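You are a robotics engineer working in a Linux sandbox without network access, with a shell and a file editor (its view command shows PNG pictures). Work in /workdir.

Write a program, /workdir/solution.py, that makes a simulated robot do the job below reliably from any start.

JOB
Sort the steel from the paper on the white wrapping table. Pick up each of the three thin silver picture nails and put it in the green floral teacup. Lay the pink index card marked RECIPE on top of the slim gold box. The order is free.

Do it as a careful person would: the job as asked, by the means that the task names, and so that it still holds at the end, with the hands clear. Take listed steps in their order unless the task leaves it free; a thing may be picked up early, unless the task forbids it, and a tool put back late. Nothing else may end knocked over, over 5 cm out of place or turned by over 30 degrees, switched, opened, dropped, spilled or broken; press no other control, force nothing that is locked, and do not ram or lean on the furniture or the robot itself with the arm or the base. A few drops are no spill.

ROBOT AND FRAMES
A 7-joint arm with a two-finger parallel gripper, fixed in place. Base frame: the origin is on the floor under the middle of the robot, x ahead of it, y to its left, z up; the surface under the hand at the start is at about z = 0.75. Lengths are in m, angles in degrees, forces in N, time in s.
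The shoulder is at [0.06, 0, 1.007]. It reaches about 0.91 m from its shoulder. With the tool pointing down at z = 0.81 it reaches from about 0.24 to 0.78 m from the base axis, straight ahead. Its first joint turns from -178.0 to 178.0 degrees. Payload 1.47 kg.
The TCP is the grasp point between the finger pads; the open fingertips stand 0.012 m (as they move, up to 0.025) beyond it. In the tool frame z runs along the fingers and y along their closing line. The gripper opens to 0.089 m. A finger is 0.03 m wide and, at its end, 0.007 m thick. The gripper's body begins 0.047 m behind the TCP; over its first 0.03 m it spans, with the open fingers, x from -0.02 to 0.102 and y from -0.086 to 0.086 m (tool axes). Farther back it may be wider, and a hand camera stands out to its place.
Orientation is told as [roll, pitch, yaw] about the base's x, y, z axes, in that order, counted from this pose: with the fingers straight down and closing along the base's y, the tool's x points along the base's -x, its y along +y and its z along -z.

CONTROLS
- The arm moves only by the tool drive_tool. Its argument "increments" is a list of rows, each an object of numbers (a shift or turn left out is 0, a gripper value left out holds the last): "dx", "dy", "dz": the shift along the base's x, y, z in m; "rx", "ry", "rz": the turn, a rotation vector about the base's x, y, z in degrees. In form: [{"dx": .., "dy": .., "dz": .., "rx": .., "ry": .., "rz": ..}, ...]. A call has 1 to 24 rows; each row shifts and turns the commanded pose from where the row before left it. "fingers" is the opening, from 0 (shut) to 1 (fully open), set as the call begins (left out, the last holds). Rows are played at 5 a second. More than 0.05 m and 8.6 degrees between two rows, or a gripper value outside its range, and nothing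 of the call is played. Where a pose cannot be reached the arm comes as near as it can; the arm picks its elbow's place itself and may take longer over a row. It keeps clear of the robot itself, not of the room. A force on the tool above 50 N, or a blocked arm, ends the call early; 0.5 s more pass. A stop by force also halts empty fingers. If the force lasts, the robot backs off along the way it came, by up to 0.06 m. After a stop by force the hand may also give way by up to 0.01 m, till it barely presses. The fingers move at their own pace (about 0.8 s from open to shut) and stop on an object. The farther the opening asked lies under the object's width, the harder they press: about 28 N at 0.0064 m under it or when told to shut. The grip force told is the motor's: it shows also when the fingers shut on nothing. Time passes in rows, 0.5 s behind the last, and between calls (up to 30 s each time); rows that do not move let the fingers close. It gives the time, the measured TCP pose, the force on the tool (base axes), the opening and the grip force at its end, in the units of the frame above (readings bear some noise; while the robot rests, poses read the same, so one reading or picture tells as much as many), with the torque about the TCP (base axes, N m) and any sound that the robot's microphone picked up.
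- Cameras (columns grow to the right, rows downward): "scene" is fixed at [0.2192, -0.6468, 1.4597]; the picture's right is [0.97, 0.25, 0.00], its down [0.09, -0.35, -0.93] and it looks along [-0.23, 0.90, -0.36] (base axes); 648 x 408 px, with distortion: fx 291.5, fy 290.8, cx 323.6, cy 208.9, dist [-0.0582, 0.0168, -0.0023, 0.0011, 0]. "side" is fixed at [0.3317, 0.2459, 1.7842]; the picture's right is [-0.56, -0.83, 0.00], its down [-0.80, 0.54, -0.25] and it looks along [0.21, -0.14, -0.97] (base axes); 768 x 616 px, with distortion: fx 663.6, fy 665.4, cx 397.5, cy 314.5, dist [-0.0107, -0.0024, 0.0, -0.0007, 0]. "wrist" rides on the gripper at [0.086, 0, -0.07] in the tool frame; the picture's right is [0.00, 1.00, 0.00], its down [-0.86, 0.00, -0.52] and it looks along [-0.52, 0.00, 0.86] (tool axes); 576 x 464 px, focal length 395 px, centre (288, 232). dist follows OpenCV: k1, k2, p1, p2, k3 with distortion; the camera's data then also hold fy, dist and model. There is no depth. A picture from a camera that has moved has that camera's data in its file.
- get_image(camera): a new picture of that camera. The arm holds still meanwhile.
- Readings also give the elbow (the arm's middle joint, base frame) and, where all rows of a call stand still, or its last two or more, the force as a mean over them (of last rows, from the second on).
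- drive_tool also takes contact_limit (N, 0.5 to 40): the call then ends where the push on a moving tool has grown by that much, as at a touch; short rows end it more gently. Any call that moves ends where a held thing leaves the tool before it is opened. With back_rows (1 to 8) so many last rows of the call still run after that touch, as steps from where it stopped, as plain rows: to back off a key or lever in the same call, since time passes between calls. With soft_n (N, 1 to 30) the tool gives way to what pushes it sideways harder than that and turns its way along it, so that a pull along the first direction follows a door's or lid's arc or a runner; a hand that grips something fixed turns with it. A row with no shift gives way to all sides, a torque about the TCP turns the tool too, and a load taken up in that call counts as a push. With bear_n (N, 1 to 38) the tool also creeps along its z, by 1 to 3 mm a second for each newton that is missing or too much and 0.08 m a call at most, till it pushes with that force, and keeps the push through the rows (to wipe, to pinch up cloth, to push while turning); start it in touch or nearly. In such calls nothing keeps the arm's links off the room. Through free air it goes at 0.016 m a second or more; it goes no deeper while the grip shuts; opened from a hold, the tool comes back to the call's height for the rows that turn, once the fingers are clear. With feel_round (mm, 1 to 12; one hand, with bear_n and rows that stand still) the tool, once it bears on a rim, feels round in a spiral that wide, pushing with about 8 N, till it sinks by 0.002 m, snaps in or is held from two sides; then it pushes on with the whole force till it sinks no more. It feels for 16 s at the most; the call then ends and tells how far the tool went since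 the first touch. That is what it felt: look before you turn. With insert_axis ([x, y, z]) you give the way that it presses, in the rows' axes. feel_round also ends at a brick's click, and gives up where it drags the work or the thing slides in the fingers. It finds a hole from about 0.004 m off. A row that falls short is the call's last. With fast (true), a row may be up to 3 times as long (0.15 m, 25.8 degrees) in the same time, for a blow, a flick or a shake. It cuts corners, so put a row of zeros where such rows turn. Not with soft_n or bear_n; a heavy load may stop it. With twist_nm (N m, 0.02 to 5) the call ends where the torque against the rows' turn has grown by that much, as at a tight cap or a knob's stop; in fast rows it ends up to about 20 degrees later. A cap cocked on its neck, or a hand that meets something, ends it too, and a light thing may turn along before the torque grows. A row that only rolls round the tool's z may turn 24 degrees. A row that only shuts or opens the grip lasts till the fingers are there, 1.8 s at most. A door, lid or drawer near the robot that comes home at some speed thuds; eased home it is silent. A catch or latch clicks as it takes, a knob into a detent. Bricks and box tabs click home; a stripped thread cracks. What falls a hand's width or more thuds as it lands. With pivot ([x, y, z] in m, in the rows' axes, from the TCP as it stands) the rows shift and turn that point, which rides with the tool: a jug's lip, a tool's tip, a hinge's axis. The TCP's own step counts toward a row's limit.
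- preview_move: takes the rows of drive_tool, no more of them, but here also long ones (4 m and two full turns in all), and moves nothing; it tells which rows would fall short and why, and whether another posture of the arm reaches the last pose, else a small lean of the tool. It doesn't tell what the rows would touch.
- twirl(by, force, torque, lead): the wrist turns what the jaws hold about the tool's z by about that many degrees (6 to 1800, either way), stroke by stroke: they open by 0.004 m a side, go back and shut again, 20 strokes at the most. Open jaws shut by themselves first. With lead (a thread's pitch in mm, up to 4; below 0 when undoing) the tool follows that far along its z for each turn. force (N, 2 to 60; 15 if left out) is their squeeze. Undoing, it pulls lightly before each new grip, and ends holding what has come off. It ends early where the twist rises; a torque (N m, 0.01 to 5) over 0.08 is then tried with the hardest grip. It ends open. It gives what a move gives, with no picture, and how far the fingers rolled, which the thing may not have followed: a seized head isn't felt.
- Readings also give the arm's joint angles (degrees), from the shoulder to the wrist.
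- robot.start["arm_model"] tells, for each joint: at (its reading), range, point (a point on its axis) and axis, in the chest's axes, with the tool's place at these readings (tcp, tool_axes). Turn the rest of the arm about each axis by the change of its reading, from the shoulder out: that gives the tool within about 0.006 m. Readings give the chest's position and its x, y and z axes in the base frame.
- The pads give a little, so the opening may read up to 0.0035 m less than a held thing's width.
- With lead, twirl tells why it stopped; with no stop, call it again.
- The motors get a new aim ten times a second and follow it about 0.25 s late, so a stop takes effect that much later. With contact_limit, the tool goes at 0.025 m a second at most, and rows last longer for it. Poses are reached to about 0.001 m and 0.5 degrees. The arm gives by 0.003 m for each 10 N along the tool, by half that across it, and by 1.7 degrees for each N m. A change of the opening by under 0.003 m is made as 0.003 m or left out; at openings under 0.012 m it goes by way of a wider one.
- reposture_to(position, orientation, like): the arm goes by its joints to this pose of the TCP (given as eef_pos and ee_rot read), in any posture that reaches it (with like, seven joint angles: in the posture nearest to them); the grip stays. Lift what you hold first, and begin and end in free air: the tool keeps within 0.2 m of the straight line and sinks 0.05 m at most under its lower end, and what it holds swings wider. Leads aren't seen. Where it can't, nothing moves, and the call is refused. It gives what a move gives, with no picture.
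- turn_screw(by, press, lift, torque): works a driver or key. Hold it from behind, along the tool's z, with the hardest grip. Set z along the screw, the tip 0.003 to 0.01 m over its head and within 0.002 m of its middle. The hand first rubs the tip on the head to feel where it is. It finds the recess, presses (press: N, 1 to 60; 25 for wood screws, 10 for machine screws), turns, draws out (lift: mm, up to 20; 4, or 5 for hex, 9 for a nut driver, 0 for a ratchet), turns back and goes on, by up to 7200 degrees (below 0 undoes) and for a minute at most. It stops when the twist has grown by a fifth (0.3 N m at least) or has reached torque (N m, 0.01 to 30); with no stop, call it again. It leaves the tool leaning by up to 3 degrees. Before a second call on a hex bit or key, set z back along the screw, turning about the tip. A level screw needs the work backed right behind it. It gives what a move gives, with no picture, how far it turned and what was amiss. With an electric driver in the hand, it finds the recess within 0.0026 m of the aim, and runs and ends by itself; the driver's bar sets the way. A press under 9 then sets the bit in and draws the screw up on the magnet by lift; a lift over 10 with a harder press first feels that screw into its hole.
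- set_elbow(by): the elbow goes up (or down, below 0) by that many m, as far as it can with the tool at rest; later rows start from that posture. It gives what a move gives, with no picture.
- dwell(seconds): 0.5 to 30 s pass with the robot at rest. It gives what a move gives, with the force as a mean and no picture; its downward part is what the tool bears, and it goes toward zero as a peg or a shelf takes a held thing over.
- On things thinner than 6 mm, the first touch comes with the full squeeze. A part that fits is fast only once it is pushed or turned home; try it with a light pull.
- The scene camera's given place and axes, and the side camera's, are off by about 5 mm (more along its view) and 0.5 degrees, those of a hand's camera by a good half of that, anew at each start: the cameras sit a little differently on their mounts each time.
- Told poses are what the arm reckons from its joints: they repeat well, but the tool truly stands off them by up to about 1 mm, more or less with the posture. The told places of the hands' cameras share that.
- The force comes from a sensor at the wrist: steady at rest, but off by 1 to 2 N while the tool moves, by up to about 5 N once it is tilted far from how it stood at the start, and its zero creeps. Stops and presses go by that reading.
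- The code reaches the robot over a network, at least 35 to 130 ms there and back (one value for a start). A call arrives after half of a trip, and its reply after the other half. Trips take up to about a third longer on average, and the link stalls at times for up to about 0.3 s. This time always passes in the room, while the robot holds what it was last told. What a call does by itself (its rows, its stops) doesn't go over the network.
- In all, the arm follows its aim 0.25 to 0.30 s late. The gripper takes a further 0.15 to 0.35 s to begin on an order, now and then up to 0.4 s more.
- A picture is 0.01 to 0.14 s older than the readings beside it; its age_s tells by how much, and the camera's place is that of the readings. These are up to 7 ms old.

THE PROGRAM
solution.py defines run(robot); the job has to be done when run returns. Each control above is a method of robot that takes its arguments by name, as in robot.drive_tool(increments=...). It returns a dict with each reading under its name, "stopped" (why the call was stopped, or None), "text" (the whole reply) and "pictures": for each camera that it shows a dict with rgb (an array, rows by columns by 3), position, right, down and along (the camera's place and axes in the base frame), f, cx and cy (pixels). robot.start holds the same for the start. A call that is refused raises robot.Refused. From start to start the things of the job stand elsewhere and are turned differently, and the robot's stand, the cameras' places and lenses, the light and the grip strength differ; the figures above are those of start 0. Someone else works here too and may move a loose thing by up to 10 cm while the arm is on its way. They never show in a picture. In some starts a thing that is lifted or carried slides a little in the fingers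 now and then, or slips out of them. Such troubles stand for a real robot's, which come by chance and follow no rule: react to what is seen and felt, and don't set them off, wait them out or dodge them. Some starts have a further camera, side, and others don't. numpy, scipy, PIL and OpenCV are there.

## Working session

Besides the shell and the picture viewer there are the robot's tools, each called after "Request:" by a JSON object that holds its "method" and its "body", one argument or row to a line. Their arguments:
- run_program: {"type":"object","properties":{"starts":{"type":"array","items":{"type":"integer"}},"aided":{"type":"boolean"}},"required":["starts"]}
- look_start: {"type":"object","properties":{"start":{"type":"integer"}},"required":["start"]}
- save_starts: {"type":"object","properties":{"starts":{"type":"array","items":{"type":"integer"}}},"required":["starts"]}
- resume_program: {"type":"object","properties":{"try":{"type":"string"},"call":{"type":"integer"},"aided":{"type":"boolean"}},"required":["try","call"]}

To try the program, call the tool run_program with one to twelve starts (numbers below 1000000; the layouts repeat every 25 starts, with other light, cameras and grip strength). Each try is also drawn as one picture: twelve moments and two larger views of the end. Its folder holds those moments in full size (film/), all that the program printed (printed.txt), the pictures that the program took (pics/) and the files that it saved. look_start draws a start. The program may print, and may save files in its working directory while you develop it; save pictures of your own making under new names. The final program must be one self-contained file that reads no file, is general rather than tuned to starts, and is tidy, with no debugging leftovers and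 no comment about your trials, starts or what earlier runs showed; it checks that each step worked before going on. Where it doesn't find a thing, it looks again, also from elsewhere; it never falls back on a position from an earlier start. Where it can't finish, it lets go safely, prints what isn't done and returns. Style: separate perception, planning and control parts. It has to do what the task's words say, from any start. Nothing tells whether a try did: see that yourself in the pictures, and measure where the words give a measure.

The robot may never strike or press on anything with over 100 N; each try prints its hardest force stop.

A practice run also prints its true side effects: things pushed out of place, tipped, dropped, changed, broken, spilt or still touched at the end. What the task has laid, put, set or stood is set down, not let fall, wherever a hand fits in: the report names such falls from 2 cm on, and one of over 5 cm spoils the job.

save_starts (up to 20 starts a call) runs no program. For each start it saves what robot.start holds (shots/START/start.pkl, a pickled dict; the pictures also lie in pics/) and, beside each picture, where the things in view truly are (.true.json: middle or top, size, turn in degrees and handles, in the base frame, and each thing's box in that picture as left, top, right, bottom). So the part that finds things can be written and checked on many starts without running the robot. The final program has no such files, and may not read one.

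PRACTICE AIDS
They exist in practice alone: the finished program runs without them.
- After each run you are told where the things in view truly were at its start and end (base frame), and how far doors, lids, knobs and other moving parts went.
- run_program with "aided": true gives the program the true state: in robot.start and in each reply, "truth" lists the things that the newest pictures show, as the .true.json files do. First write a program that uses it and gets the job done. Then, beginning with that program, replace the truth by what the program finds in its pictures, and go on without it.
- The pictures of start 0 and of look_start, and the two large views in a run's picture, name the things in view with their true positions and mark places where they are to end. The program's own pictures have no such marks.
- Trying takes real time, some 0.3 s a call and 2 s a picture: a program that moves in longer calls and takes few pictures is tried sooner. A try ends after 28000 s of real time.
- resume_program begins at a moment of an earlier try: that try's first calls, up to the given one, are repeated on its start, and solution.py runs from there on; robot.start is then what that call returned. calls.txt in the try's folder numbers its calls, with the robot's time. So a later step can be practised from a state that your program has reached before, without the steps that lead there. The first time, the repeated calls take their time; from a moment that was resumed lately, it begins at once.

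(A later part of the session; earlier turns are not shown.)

```bash
cd /workdir; cat shots/5/pics/000_side.true.json; echo; cat > show_truth.py <<'E'
import json,glob,pickle,numpy as np
for s in range(25):
    d=pickle.load(open(f'shots/{s}/start.pkl','rb'))
    th={}
    for f in glob.glob(f'shots/{s}/pics/*.true.json'):
        for t in json.load(open(f))['things']:
            if 'centre' in t: th[(t['name'],tuple(t['centre']))]=t
    print('---',s,list(d['pictures']),d['eef_pos'],d['joint angles'])
    for k in sorted(th):
        t=th[k]
        if t['name'].split()[0] in ('pack','glue','ballpoint'): continue
        print('   ',t['name'],t['centre'],t.get('size',[0])[0],t.get('yaw'),t.get('foot_top_z'), 'r=%.3f'%np.hypot(t['centre'][0]-.06,t['centre'][1]))
E
python3 show_truth.py
```

```text
{"time_s": 0.0, "things": [{"name": "picture nail", "centre": [0.757, 0.147, 0.752], "size": [0.05, 0.004, 0.005], "yaw": 162.0, "tilt": 0, "foot_top_z": [0.75, 0.755], "box": [598, 451, 626, 485]}, {"name": "floral teacup", "centre": [0.405, 0.195, 0.778], "size": [0.108, 0.08, 0.056], "yaw": -153.0, "tilt": 0, "foot_top_z": [0.75, 0.806], "handles": [[0.361, 0.173, 0.786]], "box": [364, 239, 448, 305]}, {"name": "picture nail", "centre": [0.3, 0.199, 0.752], "size": [0.042, 0.004, 0.005], "yaw": 38.0, "tilt": 0, "foot_top_z": [0.75, 0.755], "box": [327, 232, 358, 237]}, {"name": "picture nail", "centre": [0.582, 0.085, 0.752], "size": [0.075, 0.004, 0.005], "yaw": -80.0, "tilt": 0, "foot_top_z": [0.75, 0.755], "box": [456, 400, 483, 455]}, {"name": "index card", "centre": [0.282, 0.424, 0.751], "size": [0.127, 0.076, 0.002], "yaw": -163.0, "tilt": 0, "foot_top_z": [0.75, 0.752], "box": [375, 61, 479, 137]}, {"name": "slim gold box", "centre": [0.745, 0.043, 0.758], "size":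 [0.125, 0.06, 0.016], "yaw": -54.0, "tilt": 0, "foot_top_z": [0.75, 0.766], "box": [531, 480, 588, 586]}, {"name": "ballpoint pen", "centre": [0.7, -0.084, 0.833], "size": [0.136, 0.01, 0.011], "yaw": -52.0, "tilt": 1, "foot_top_z": [0.827, 0.839], "box": [471, 545, 485, 635]}, {"name": "pack of paper napkins", "centre": [0.712, -0.251, 0.889], "size": [0.16, 0.19, 0.022], "yaw": -115.0, "tilt": 1, "foot_top_z": [0.877, 0.902]}, {"name": "invoice", "centre": [0.71, -0.125, 0.75], "corners": [[0.655, -0.234, 0.75], [0.793, -0.215, 0.75], [0.765, -0.017, 0.75], [0.627, -0.036, 0.75]], "top_z": 0.751, "own_corners": [[0.765, -0.017, 0.75], [0.627, -0.036, 0.75], [0.655, -0.234, 0.75], [0.793, -0.215, 0.75]], "lies_open": 1.0, "box": [402, 528, 544, 621]}, {"name": "small gift box lid", "centre": [0.72, -0.338, 0.872], "size": [0.315, 0.225, 0.012], "yaw": -112.0, "tilt": 1, "foot_top_z": [0.865, 0.879]}, {"name": "medium gift box lid", "centre": [0.712, -0.335, 0.849], "size": [0.36, 0.27, 0.015], "yaw": -114.0, "tilt": 1, "foot_top_z": [0.84, 0.858], "box": [402, 614, 447, 635]}]}
--- 0 ['scene', 'wrist', 'side'] [0.4224, -0.1341, 1.1133] [-39.2, -17.8, 15.2, 110.4, 4.9, 86.9, 155.4]
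    floral teacup [0.345, 0.11, 0.778] 0.108 -52.0 [0.75, 0.806] r=0.305
    index card [0.319, 0.294, 0.751] 0.127 -75.0 [0.75, 0.752] r=0.392
    picture nail [0.446, 0.286, 0.752] 0.075 -47.0 [0.75, 0.755] r=0.480
    picture nail [0.532, 0.297, 0.752] 0.05 -114.0 [0.75, 0.755] r=0.558
    picture nail [0.687, 0.055, 0.752] 0.042 42.0 [0.75, 0.755] r=0.629
    slim gold box [0.795, 0.043, 0.758] 0.125 -54.0 [0.75, 0.766] r=0.736
--- 1 ['scene', 'wrist', 'side'] [0.3366, 0.1487, 1.1107] [64.0, -35.0, -24.1, 121.3, -13.5, 91.4, -136.6]
    floral teacup [0.337, 0.028, 0.778] 0.108 103.0 [0.75, 0.806] r=0.278
    index card [0.355, 0.497, 0.751] 0.127 71.0 [0.75, 0.752] r=0.578
    picture nail [0.392, 0.202, 0.752] 0.042 -86.0 [0.75, 0.755] r=0.389
    picture nail [0.593, 0.199, 0.752] 0.05 41.0 [0.75, 0.755] r=0.569
    picture nail [0.764, 0.208, 0.752] 0.075 -32.0 [0.75, 0.755] r=0.734
    slim gold box [0.795, 0.043, 0.758] 0.125 -54.0 [0.75, 0.766] r=0.736
--- 2 ['scene', 'wrist', 'side'] [0.3785, 0.1104, 1.1204] [63.7, -32.4, -30.7, 116.2, -15.9, 92.3, -143.6]
    floral teacup [0.364, 0.163, 0.778] 0.108 -165.0 [0.75, 0.806] r=0.345
    index card [0.305, 0.546, 0.751] 0.127 141.0 [0.75, 0.752] r=0.598
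    picture nail [0.265, 0.277, 0.752] 0.042 -117.0 [0.75, 0.755] r=0.345
    picture nail [0.382, 0.267, 0.752] 0.05 128.0 [0.75, 0.755] r=0.418
    picture nail [0.485, 0.198, 0.752] 0.075 146.0 [0.75, 0.755] r=0.469
    slim gold box [0.745, 0.143, 0.758] 0.125 -54.0 [0.75, 0.766] r=0.700
--- 3 ['scene', 'wrist', 'side'] [0.3846, 0.1233, 1.0525] [72.2, -35.2, -38.6, 126.5, -21.2, 83.0, -138.2]
    floral teacup [0.264, 0.224, 0.778] 0.108 -91.0 [0.75, 0.806] r=0.303
    index card [0.352, 0.397, 0.751] 0.127 103.0 [0.75, 0.752] r=0.493
    picture nail [0.464, 0.347, 0.752] 0.075 2.0 [0.75, 0.755] r=0.533
    picture nail [0.476, 0.182, 0.752] 0.042 -122.0 [0.75, 0.755] r=0.454
    picture nail [0.566, 0.207, 0.752] 0.05 73.0 [0.75, 0.755] r=0.547
    slim gold box [0.745, 0.193, 0.758] 0.125 -54.0 [0.75, 0.766] r=0.712
--- 4 ['scene', 'wrist', 'side'] [0.4073, -0.2191, 1.1059] [-41.0, -12.8, 7.6, 107.5, 1.6, 85.2, 146.2]
    floral teacup [0.411, -0.031, 0.778] 0.108 -152.0 [0.75, 0.806] r=0.352
    index card [0.298, 0.261, 0.751] 0.127 -175.0 [0.75, 0.752] r=0.353
    picture nail [0.443, 0.362, 0.752] 0.042 132.0 [0.75, 0.755] r=0.527
    picture nail [0.479, 0.102, 0.752] 0.05 112.0 [0.75, 0.755] r=0.431
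    picture nail [0.568, 0.116, 0.752] 0.075 123.0 [0.75, 0.755] r=0.521
    slim gold box [0.795, -0.007, 0.758] 0.125 -54.0 [0.75, 0.766] r=0.735
--- 5 ['scene', 'wrist', 'side'] [0.4295, -0.0275, 1.0193] [76.1, -51.7, -56.5, 125.8, -41.0, 89.3, -146.4]
    floral teacup [0.405, 0.195, 0.778] 0.108 -153.0 [0.75, 0.806] r=0.396
    index card [0.282, 0.424, 0.751] 0.127 -163.0 [0.75, 0.752] r=0.479
    invoice [0.71, -0.125, 0.75] 0 None None r=0.662
    medium gift box lid [0.712, -0.335, 0.849] 0.36 -114.0 [0.84, 0.858] r=0.733
    picture nail [0.3, 0.199, 0.752] 0.042 38.0 [0.75, 0.755] r=0.312
    picture nail [0.582, 0.085, 0.752] 0.075 -80.0 [0.75, 0.755] r=0.529
    picture nail [0.757, 0.147, 0.752] 0.05 162.0 [0.75, 0.755] r=0.712
    slim gold box [0.745, 0.043, 0.758] 0.125 -54.0 [0.75, 0.766] r=0.686
    small gift box lid [0.72, -0.338, 0.872] 0.315 -112.0 [0.865, 0.879] r=0.742
--- 6 ['scene', 'wrist', 'side'] [0.242, 0.3826, 1.0514] [64.5, -10.8, 0.1, 114.6, 0.0, 76.2, -115.4]
    floral teacup [0.39, 0.085, 0.778] 0.108 161.0 [0.75, 0.806] r=0.341
    index card [0.297, 0.352, 0.751] 0.127 -147.0 [0.75, 0.752] r=0.424
    picture nail [0.416, 0.386, 0.752] 0.042 -125.0 [0.75, 0.755] r=0.525
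    picture nail [0.496, 0.247, 0.752] 0.05 -155.0 [0.75, 0.755] r=0.501
    picture nail [0.581, 0.067, 0.752] 0.075 -160.0 [0.75, 0.755] r=0.525
    slim gold box [0.795, -0.007, 0.758] 0.125 -54.0 [0.75, 0.766] r=0.735
--- 7 ['scene', 'wrist', 'side'] [0.3687, 0.33, 1.118] [45.8, -4.4, 1.1, 97.0, 0.1, 87.4, -133.1]
    badge blank [0.55, 0.52, 0.753] 0.058 180.0 [0.75, 0.756] r=0.714
    floral teacup [0.601, 0.099, 0.778] 0.108 -157.0 [0.75, 0.806] r=0.550
    index card [0.572, 0.217, 0.751] 0.127 -4.0 [0.75, 0.752] r=0.556
    leather key fob [0.59, 0.43, 0.752] 0.034 -95.0 [0.75, 0.754] r=0.682
    picture nail [0.44, 0.107, 0.752] 0.075 141.0 [0.75, 0.755] r=0.395
    picture nail [0.514, 0.322, 0.752] 0.05 -107.0 [0.75, 0.755] r=0.557
    picture nail [0.583, 0.01, 0.752] 0.042 -49.0 [0.75, 0.755] r=0.523
    slim gold box [0.795, -0.007, 0.758] 0.125 -54.0 [0.75, 0.766] r=0.735
    wooden gift tag [0.6, 0.3, 0.752] 0.046 -90.0 [0.75, 0.754] r=0.618
    wooden gift tag [0.6, 0.36, 0.752] 0.046 -84.0 [0.75, 0.754] r=0.649
--- 8 ['scene', 'wrist', 'side'] [0.3629, -0.2011, 1.0815] [-34.5, -22.2, 0.7, 120.1, 0.3, 82.2, 146.1]
    floral teacup [0.449, 0.023, 0.778] 0.108 -84.0 [0.75, 0.806] r=0.390
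    index card [0.265, 0.313, 0.751] 0.127 -146.0 [0.75, 0.752] r=0.374
    picture nail [0.354, -0.016, 0.752] 0.075 158.0 [0.75, 0.755] r=0.294
    picture nail [0.372, 0.109, 0.752] 0.042 -55.0 [0.75, 0.755] r=0.330
    picture nail [0.417, 0.272, 0.752] 0.05 63.0 [0.75, 0.755] r=0.449
    slim gold box [0.745, -0.007, 0.758] 0.125 -54.0 [0.75, 0.766] r=0.685
--- 9 ['scene', 'wrist', 'side'] [0.4078, 0.3448, 1.042] [43.2, 2.0, 1.6, 102.3, -0.1, 75.8, -135.2]
    badge blank [0.55, 0.57, 0.753] 0.058 -180.0 [0.75, 0.756] r=0.752
    badge blank [0.625, 0.56, 0.753] 0.058 -150.0 [0.75, 0.756] r=0.796
    floral teacup [0.343, 0.274, 0.778] 0.108 72.0 [0.75, 0.806] r=0.394
    index card [0.481, 0.42, 0.751] 0.127 93.0 [0.75, 0.752] r=0.595
    leather key fob [0.59, 0.48, 0.752] 0.034 -95.0 [0.75, 0.754] r=0.715
    leather key fob [0.7, 0.48, 0.752] 0.034 -95.0 [0.75, 0.754] r=0.800
    picture nail [0.363, 0.059, 0.752] 0.042 -121.0 [0.75, 0.755] r=0.309
    picture nail [0.465, 0.214, 0.752] 0.05 -124.0 [0.75, 0.755] r=0.458
    picture nail [0.804, 0.174, 0.752] 0.075 119.0 [0.75, 0.755] r=0.764
    slim gold box [0.795, 0.043, 0.758] 0.125 -54.0 [0.75, 0.766] r=0.736
    wooden gift tag [0.6, 0.35, 0.752] 0.046 -90.0 [0.75, 0.754] r=0.644
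    wooden gift tag [0.6, 0.41, 0.752] 0.046 -84.0 [0.75, 0.754] r=0.678
    wooden gift tag [0.71, 0.38, 0.752] 0.046 -78.0 [0.75, 0.754] r=0.753
--- 10 ['scene', 'wrist', 'side'] [0.3365, 0.4147, 1.1141] [56.0, 5.0, 0.3, 86.9, -0.1, 88.1, -123.6]
    floral teacup [0.287, 0.137, 0.778] 0.108 -16.0 [0.75, 0.806] r=0.265
    index card [0.407, 0.432, 0.751] 0.127 176.0 [0.75, 0.752] r=0.554
    leather key fob [0.54, 0.58, 0.752] 0.034 -95.0 [0.75, 0.754] r=0.753
    picture nail [0.221, 0.356, 0.752] 0.042 -63.0 [0.75, 0.755] r=0.391
    picture nail [0.451, 0.523, 0.752] 0.05 -171.0 [0.75, 0.755] r=0.653
    picture nail [0.576, 0.35, 0.752] 0.075 154.0 [0.75, 0.755] r=0.624
    slim gold box [0.745, 0.143, 0.758] 0.125 -54.0 [0.75, 0.766] r=0.700
    wooden gift tag [0.55, 0.45, 0.752] 0.046 -90.0 [0.75, 0.754] r=0.665
    wooden gift tag [0.55, 0.51, 0.752] 0.046 -84.0 [0.75, 0.754] r=0.707
--- 11 ['scene', 'wrist', 'side'] [0.4439, -0.0062, 1.0508] [78.7, -45.2, -56.0, 119.3, -36.0, 90.0, -147.5]
    floral teacup [0.291, 0.111, 0.778] 0.108 50.0 [0.75, 0.806] r=0.256
    index card [0.261, 0.449, 0.751] 0.127 52.0 [0.75, 0.752] r=0.492
    invoice [0.71, -0.075, 0.75] 0 None None r=0.654
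    medium gift box [0.712, -0.285, 0.841] 0.351 -114.0 [0.828, 0.855] r=0.712
    medium gift box lid [0.712, -0.285, 0.849] 0.36 -114.0 [0.84, 0.858] r=0.712
    picture nail [0.378, 0.153, 0.752] 0.075 -92.0 [0.75, 0.755] r=0.353
    picture nail [0.487, 0.426, 0.752] 0.042 129.0 [0.75, 0.755] r=0.603
    picture nail [0.694, 0.279, 0.752] 0.05 -134.0 [0.75, 0.755] r=0.693
    slim gold box [0.745, 0.093, 0.758] 0.125 -54.0 [0.75, 0.766] r=0.691
    small gift box [0.72, -0.288, 0.866] 0.306 -112.0 [0.855, 0.876] r=0.720
    small gift box lid [0.72, -0.288, 0.872] 0.315 -112.0 [0.865, 0.879] r=0.720
--- 12 ['scene', 'wrist', 'side'] [0.4431, 0.0092, 1.0715] [79.8, -42.8, -54.3, 116.2, -33.5, 91.9, -147.0]
    floral teacup [0.325, 0.014, 0.778] 0.108 -117.0 [0.75, 0.806] r=0.265
    index card [0.371, 0.31, 0.751] 0.127 48.0 [0.75, 0.752] r=0.439
    picture nail [0.614, 0.099, 0.752] 0.075 124.0 [0.75, 0.755] r=0.563
    picture nail [0.642, 0.272, 0.752] 0.042 -62.0 [0.75, 0.755] r=0.642
    picture nail [0.716, 0.097, 0.752] 0.05 112.0 [0.75, 0.755] r=0.663
    slim gold box [0.745, -0.007, 0.758] 0.125 -54.0 [0.75, 0.766] r=0.685
    wooden gift tag [0.55, 0.3, 0.752] 0.046 -90.0 [0.75, 0.754] r=0.575
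--- 13 ['scene', 'wrist', 'side'] [0.3913, 0.0055, 1.0874] [82.0, -56.3, -46.1, 120.3, -37.8, 102.7, -137.6]
    floral teacup [0.357, 0.092, 0.778] 0.108 46.0 [0.75, 0.806] r=0.311
    index card [0.296, 0.335, 0.751] 0.127 -99.0 [0.75, 0.752] r=0.410
    picture nail [0.479, 0.166, 0.752] 0.05 148.0 [0.75, 0.755] r=0.451
    picture nail [0.614, 0.195, 0.752] 0.075 -133.0 [0.75, 0.755] r=0.587
    picture nail [0.72, 0.274, 0.752] 0.042 78.0 [0.75, 0.755] r=0.715
    slim gold box [0.795, 0.043, 0.758] 0.125 -54.0 [0.75, 0.766] r=0.736
--- 14 ['scene', 'wrist', 'side'] [0.379, -0.1215, 1.089] [-92.3, -46.7, 45.4, 119.8, 31.4, 95.8, 126.1]
    floral teacup [0.281, 0.055, 0.778] 0.108 -142.0 [0.75, 0.806] r=0.228
    index card [0.316, 0.38, 0.751] 0.127 -173.0 [0.75, 0.752] r=0.458
    picture nail [0.402, 0.272, 0.752] 0.05 127.0 [0.75, 0.755] r=0.437
    picture nail [0.676, 0.189, 0.752] 0.042 -13.0 [0.75, 0.755] r=0.644
    picture nail [0.744, 0.139, 0.752] 0.075 -166.0 [0.75, 0.755] r=0.698
    slim gold box [0.745, -0.007, 0.758] 0.125 -54.0 [0.75, 0.766] r=0.685
--- 15 ['scene', 'wrist', 'side'] [0.2309, 0.3961, 1.0646] [66.4, -9.3, 0.2, 111.0, 0.1, 78.4, -113.4]
    floral teacup [0.525, 0.259, 0.778] 0.108 -119.0 [0.75, 0.806] r=0.532
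    index card [0.361, 0.269, 0.751] 0.127 -68.0 [0.75, 0.752] r=0.404
    picture nail [0.29, 0.407, 0.752] 0.042 12.0 [0.75, 0.755] r=0.467
    picture nail [0.483, 0.376, 0.752] 0.05 48.0 [0.75, 0.755] r=0.566
    picture nail [0.63, 0.131, 0.752] 0.075 -45.0 [0.75, 0.755] r=0.585
    slim gold box [0.795, 0.143, 0.758] 0.125 -54.0 [0.75, 0.766] r=0.749
--- 16 ['scene', 'wrist', 'side'] [0.3616, 0.1475, 1.0876] [63.9, -32.2, -27.4, 122.7, -14.2, 86.6, -138.9]
    floral teacup [0.361, 0.271, 0.778] 0.108 45.0 [0.75, 0.806] r=0.405
    index card [0.342, 0.387, 0.751] 0.127 -169.0 [0.75, 0.752] r=0.479
    picture nail [0.471, 0.224, 0.752] 0.05 117.0 [0.75, 0.755] r=0.468
    picture nail [0.628, 0.229, 0.752] 0.075 -132.0 [0.75, 0.755] r=0.612
    picture nail [0.744, 0.231, 0.752] 0.042 -13.0 [0.75, 0.755] r=0.722
    slim gold box [0.795, 0.093, 0.758] 0.125 -54.0 [0.75, 0.766] r=0.741
--- 17 ['scene', 'wrist', 'side'] [0.4604, -0.101, 1.0993] [-45.6, -14.3, 27.0, 108.3, 6.5, 84.4, 160.0]
    floral teacup [0.454, 0.131, 0.778] 0.108 -125.0 [0.75, 0.806] r=0.415
    index card [0.429, 0.38, 0.751] 0.127 -18.0 [0.75, 0.752] r=0.530
    picture nail [0.282, 0.185, 0.752] 0.042 -27.0 [0.75, 0.755] r=0.289
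    picture nail [0.528, 0.289, 0.752] 0.075 -76.0 [0.75, 0.755] r=0.550
    picture nail [0.689, 0.294, 0.752] 0.05 -47.0 [0.75, 0.755] r=0.694
    slim gold box [0.795, 0.043, 0.758] 0.125 -54.0 [0.75, 0.766] r=0.736
    small gift box lid [0.77, -0.338, 0.872] 0.315 -112.0 [0.865, 0.879] r=0.786
--- 18 ['scene', 'wrist', 'side'] [0.3402, 0.1232, 1.1194] [63.3, -37.4, -25.5, 120.6, -15.2, 93.7, -138.5]
    badge blank [0.5, 0.22, 0.753] 0.058 180.0 [0.75, 0.756] r=0.492
    badge blank [0.575, 0.21, 0.753] 0.058 -150.0 [0.75, 0.756] r=0.556
    floral teacup [0.505, -0.281, 0.778] 0.108 18.0 [0.75, 0.806] r=0.526
    index card [0.288, -0.23, 0.751] 0.127 -72.0 [0.75, 0.752] r=0.324
    leather key fob [0.54, 0.13, 0.752] 0.034 -95.0 [0.75, 0.754] r=0.497
    picture nail [0.637, -0.202, 0.752] 0.042 92.0 [0.75, 0.755] r=0.611
    picture nail [0.661, -0.056, 0.752] 0.075 113.0 [0.75, 0.755] r=0.604
    picture nail [0.764, -0.115, 0.752] 0.05 -110.0 [0.75, 0.755] r=0.713
    slim gold box [0.745, -0.307, 0.758] 0.125 -54.0 [0.75, 0.766] r=0.751
    wooden gift tag [0.55, 0.0, 0.752] 0.046 -90.0 [0.75, 0.754] r=0.490
    wooden gift tag [0.55, 0.06, 0.752] 0.046 -84.0 [0.75, 0.754] r=0.494
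--- 19 ['scene', 'wrist', 'side'] [0.3919, -0.0119, 1.1149] [80.2, -54.2, -44.8, 115.2, -36.4, 105.7, -141.2]
    floral teacup [0.393, 0.151, 0.778] 0.108 154.0 [0.75, 0.806] r=0.366
    index card [0.361, 0.264, 0.751] 0.127 -2.0 [0.75, 0.752] r=0.400
    picture nail [0.545, 0.356, 0.752] 0.05 -69.0 [0.75, 0.755] r=0.602
    picture nail [0.663, 0.31, 0.752] 0.075 -23.0 [0.75, 0.755] r=0.678
    picture nail [0.69, 0.222, 0.752] 0.042 -43.0 [0.75, 0.755] r=0.668
    slim gold box [0.795, 0.093, 0.758] 0.125 -54.0 [0.75, 0.766] r=0.741
--- 20 ['scene', 'wrist', 'side'] [0.4082, -0.0362, 1.0574] [71.2, -51.7, -50.1, 123.4, -37.0, 94.4, -148.6]
    floral teacup [0.489, 0.357, 0.778] 0.108 -162.0 [0.75, 0.806] r=0.558
    index card [0.24, 0.452, 0.751] 0.127 117.0 [0.75, 0.752] r=0.487
    invoice [0.71, 0.025, 0.75] 0 None None r=0.650
    large gift box lid [0.745, -0.165, 0.812] 0.472 -126.0 [0.793, 0.831] r=0.705
    medium gift box [0.712, -0.185, 0.841] 0.351 -114.0 [0.828, 0.855] r=0.678
    medium gift box lid [0.712, -0.185, 0.849] 0.36 -114.0 [0.84, 0.858] r=0.678
    picture nail [0.377, 0.294, 0.752] 0.075 -161.0 [0.75, 0.755] r=0.432
    picture nail [0.382, 0.566, 0.752] 0.042 78.0 [0.75, 0.755] r=0.651
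    picture nail [0.465, 0.454, 0.752] 0.05 -157.0 [0.75, 0.755] r=0.608
    slim gold box [0.745, 0.193, 0.758] 0.125 -54.0 [0.75, 0.766] r=0.712
    small gift box [0.72, -0.188, 0.866] 0.306 -112.0 [0.855, 0.876] r=0.686
    small gift box lid [0.72, -0.188, 0.872] 0.315 -112.0 [0.865, 0.879] r=0.686
--- 21 ['scene', 'wrist', 'side'] [0.4739, 0.2456, 1.1122] [23.4, 1.4, 7.5, 91.5, -0.2, 87.2, -149.1]
    eyelet press lever [0.853, 0.47, 1.086] 0 None None r=0.922
    floral teacup [0.329, 0.134, 0.778] 0.108 -56.0 [0.75, 0.806] r=0.301
    index card [0.261, 0.463, 0.751] 0.127 18.0 [0.75, 0.752] r=0.505
    picture nail [0.215, 0.26, 0.752] 0.042 92.0 [0.75, 0.755] r=0.303
    picture nail [0.465, 0.158, 0.752] 0.075 55.0 [0.75, 0.755] r=0.435
    picture nail [0.471, 0.289, 0.752] 0.05 36.0 [0.75, 0.755] r=0.502
    slim gold box [0.745, 0.093, 0.758] 0.125 -54.0 [0.75, 0.766] r=0.691
    wooden gift tag [0.55, 0.4, 0.752] 0.046 -90.0 [0.75, 0.754] r=0.633
    wooden gift tag [0.55, 0.46, 0.752] 0.046 -84.0 [0.75, 0.754] r=0.672
    wooden gift tag [0.66, 0.43, 0.752] 0.046 -78.0 [0.75, 0.754] r=0.738
--- 22 ['scene', 'wrist', 'side'] [0.2729, 0.3475, 1.0397] [58.7, -13.8, -0.1, 119.4, 0.0, 74.4, -121.4]
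    badge blank [0.5, 0.57, 0.753] 0.058 180.0 [0.75, 0.756] r=0.720
    floral teacup [0.37, 0.096, 0.778] 0.108 -109.0 [0.75, 0.806] r=0.325
    index card [0.409, 0.242, 0.751] 0.127 33.0 [0.75, 0.752] r=0.425
    leather key fob [0.54, 0.48, 0.752] 0.034 -95.0 [0.75, 0.754] r=0.679
    picture nail [0.529, 0.167, 0.752] 0.075 -179.0 [0.75, 0.755] r=0.498
    picture nail [0.686, 0.258, 0.752] 0.042 157.0 [0.75, 0.755] r=0.677
    picture nail [0.688, 0.172, 0.752] 0.05 118.0 [0.75, 0.755] r=0.651
    slim gold box [0.745, 0.043, 0.758] 0.125 -54.0 [0.75, 0.766] r=0.686
    wooden gift tag [0.55, 0.35, 0.752] 0.046 -90.0 [0.75, 0.754] r=0.602
    wooden gift tag [0.55, 0.41, 0.752] 0.046 -84.0 [0.75, 0.754] r=0.639
--- 23 ['scene', 'wrist', 'side'] [0.2265, 0.3091, 1.038] [58.9, -24.9, 2.3, 129.3, 1.1, 75.6, -119.2]
    floral teacup [0.46, 0.201, 0.778] 0.108 -105.0 [0.75, 0.806] r=0.448
    index card [0.391, 0.428, 0.751] 0.127 11.0 [0.75, 0.752] r=0.541
    picture nail [0.523, 0.3, 0.752] 0.042 -108.0 [0.75, 0.755] r=0.552
    picture nail [0.578, 0.185, 0.752] 0.075 -65.0 [0.75, 0.755] r=0.550
    picture nail [0.606, 0.096, 0.752] 0.05 -35.0 [0.75, 0.755] r=0.554
    slim gold box [0.745, 0.043, 0.758] 0.125 -54.0 [0.75, 0.766] r=0.686
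    wooden gift tag [0.55, 0.35, 0.752] 0.046 -90.0 [0.75, 0.754] r=0.602
    wooden gift tag [0.55, 0.41, 0.752] 0.046 -84.0 [0.75, 0.754] r=0.639
--- 24 ['scene', 'wrist', 'side'] [0.395, -0.0767, 1.0612] [-93.5, -55.9, 49.5, 123.2, 39.5, 98.3, 126.6]
    floral teacup [0.403, 0.216, 0.778] 0.108 -79.0 [0.75, 0.806] r=0.405
    index card [0.251, 0.328, 0.751] 0.127 -168.0 [0.75, 0.752] r=0.380
    invoice [0.71, -0.125, 0.75] 0 None None r=0.662
    picture nail [0.346, 0.354, 0.752] 0.042 -170.0 [0.75, 0.755] r=0.455
    picture nail [0.445, 0.36, 0.752] 0.05 -168.0 [0.75, 0.755] r=0.527
    picture nail [0.511, 0.257, 0.752] 0.075 123.0 [0.75, 0.755] r=0.519
    slim gold box [0.745, 0.043, 0.758] 0.125 -54.0 [0.75, 0.766] r=0.686
```

```bash
cd /workdir; mkdir -p view; python3 -c "
import cv2,numpy as np
for cam,n,cols in (('side',9,3),('wrist',12,4),('scene',12,3)):
  for b in range(0,25,n):
    ims=[]
    for s in range(b,min(25,b+n)):
        im=cv2.imread(f'shots/{s}/pics/000_{cam}.png')
        h,w=im.shape[:2]
        W=640 if cols==3 else 480
        H={'side':512,'wrist':390,'scene':400}[cam]
        im=cv2.resize(im,(W,H),interpolation=cv2.INTER_AREA)
        cv2.putText(im,f'{s} {w}x{h}',(5,20),0,.7,(0,255,255),2)
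        ims.append(im)
    while len(ims)%cols: ims.append(ims[0]*0)
    cv2.imwrite(f'view/{cam}_{b}.jpg',np.vstack([np.hstack(ims[i:i+cols]) for i in range(0,len(ims),cols)]),[1,90])
"; ls view
```

```text
scene_0.jpg
scene_12.jpg
scene_24.jpg
side_0.jpg
side_18.jpg
side_9.jpg
wrist_0.jpg
wrist_12.jpg
wrist_24.jpg
```

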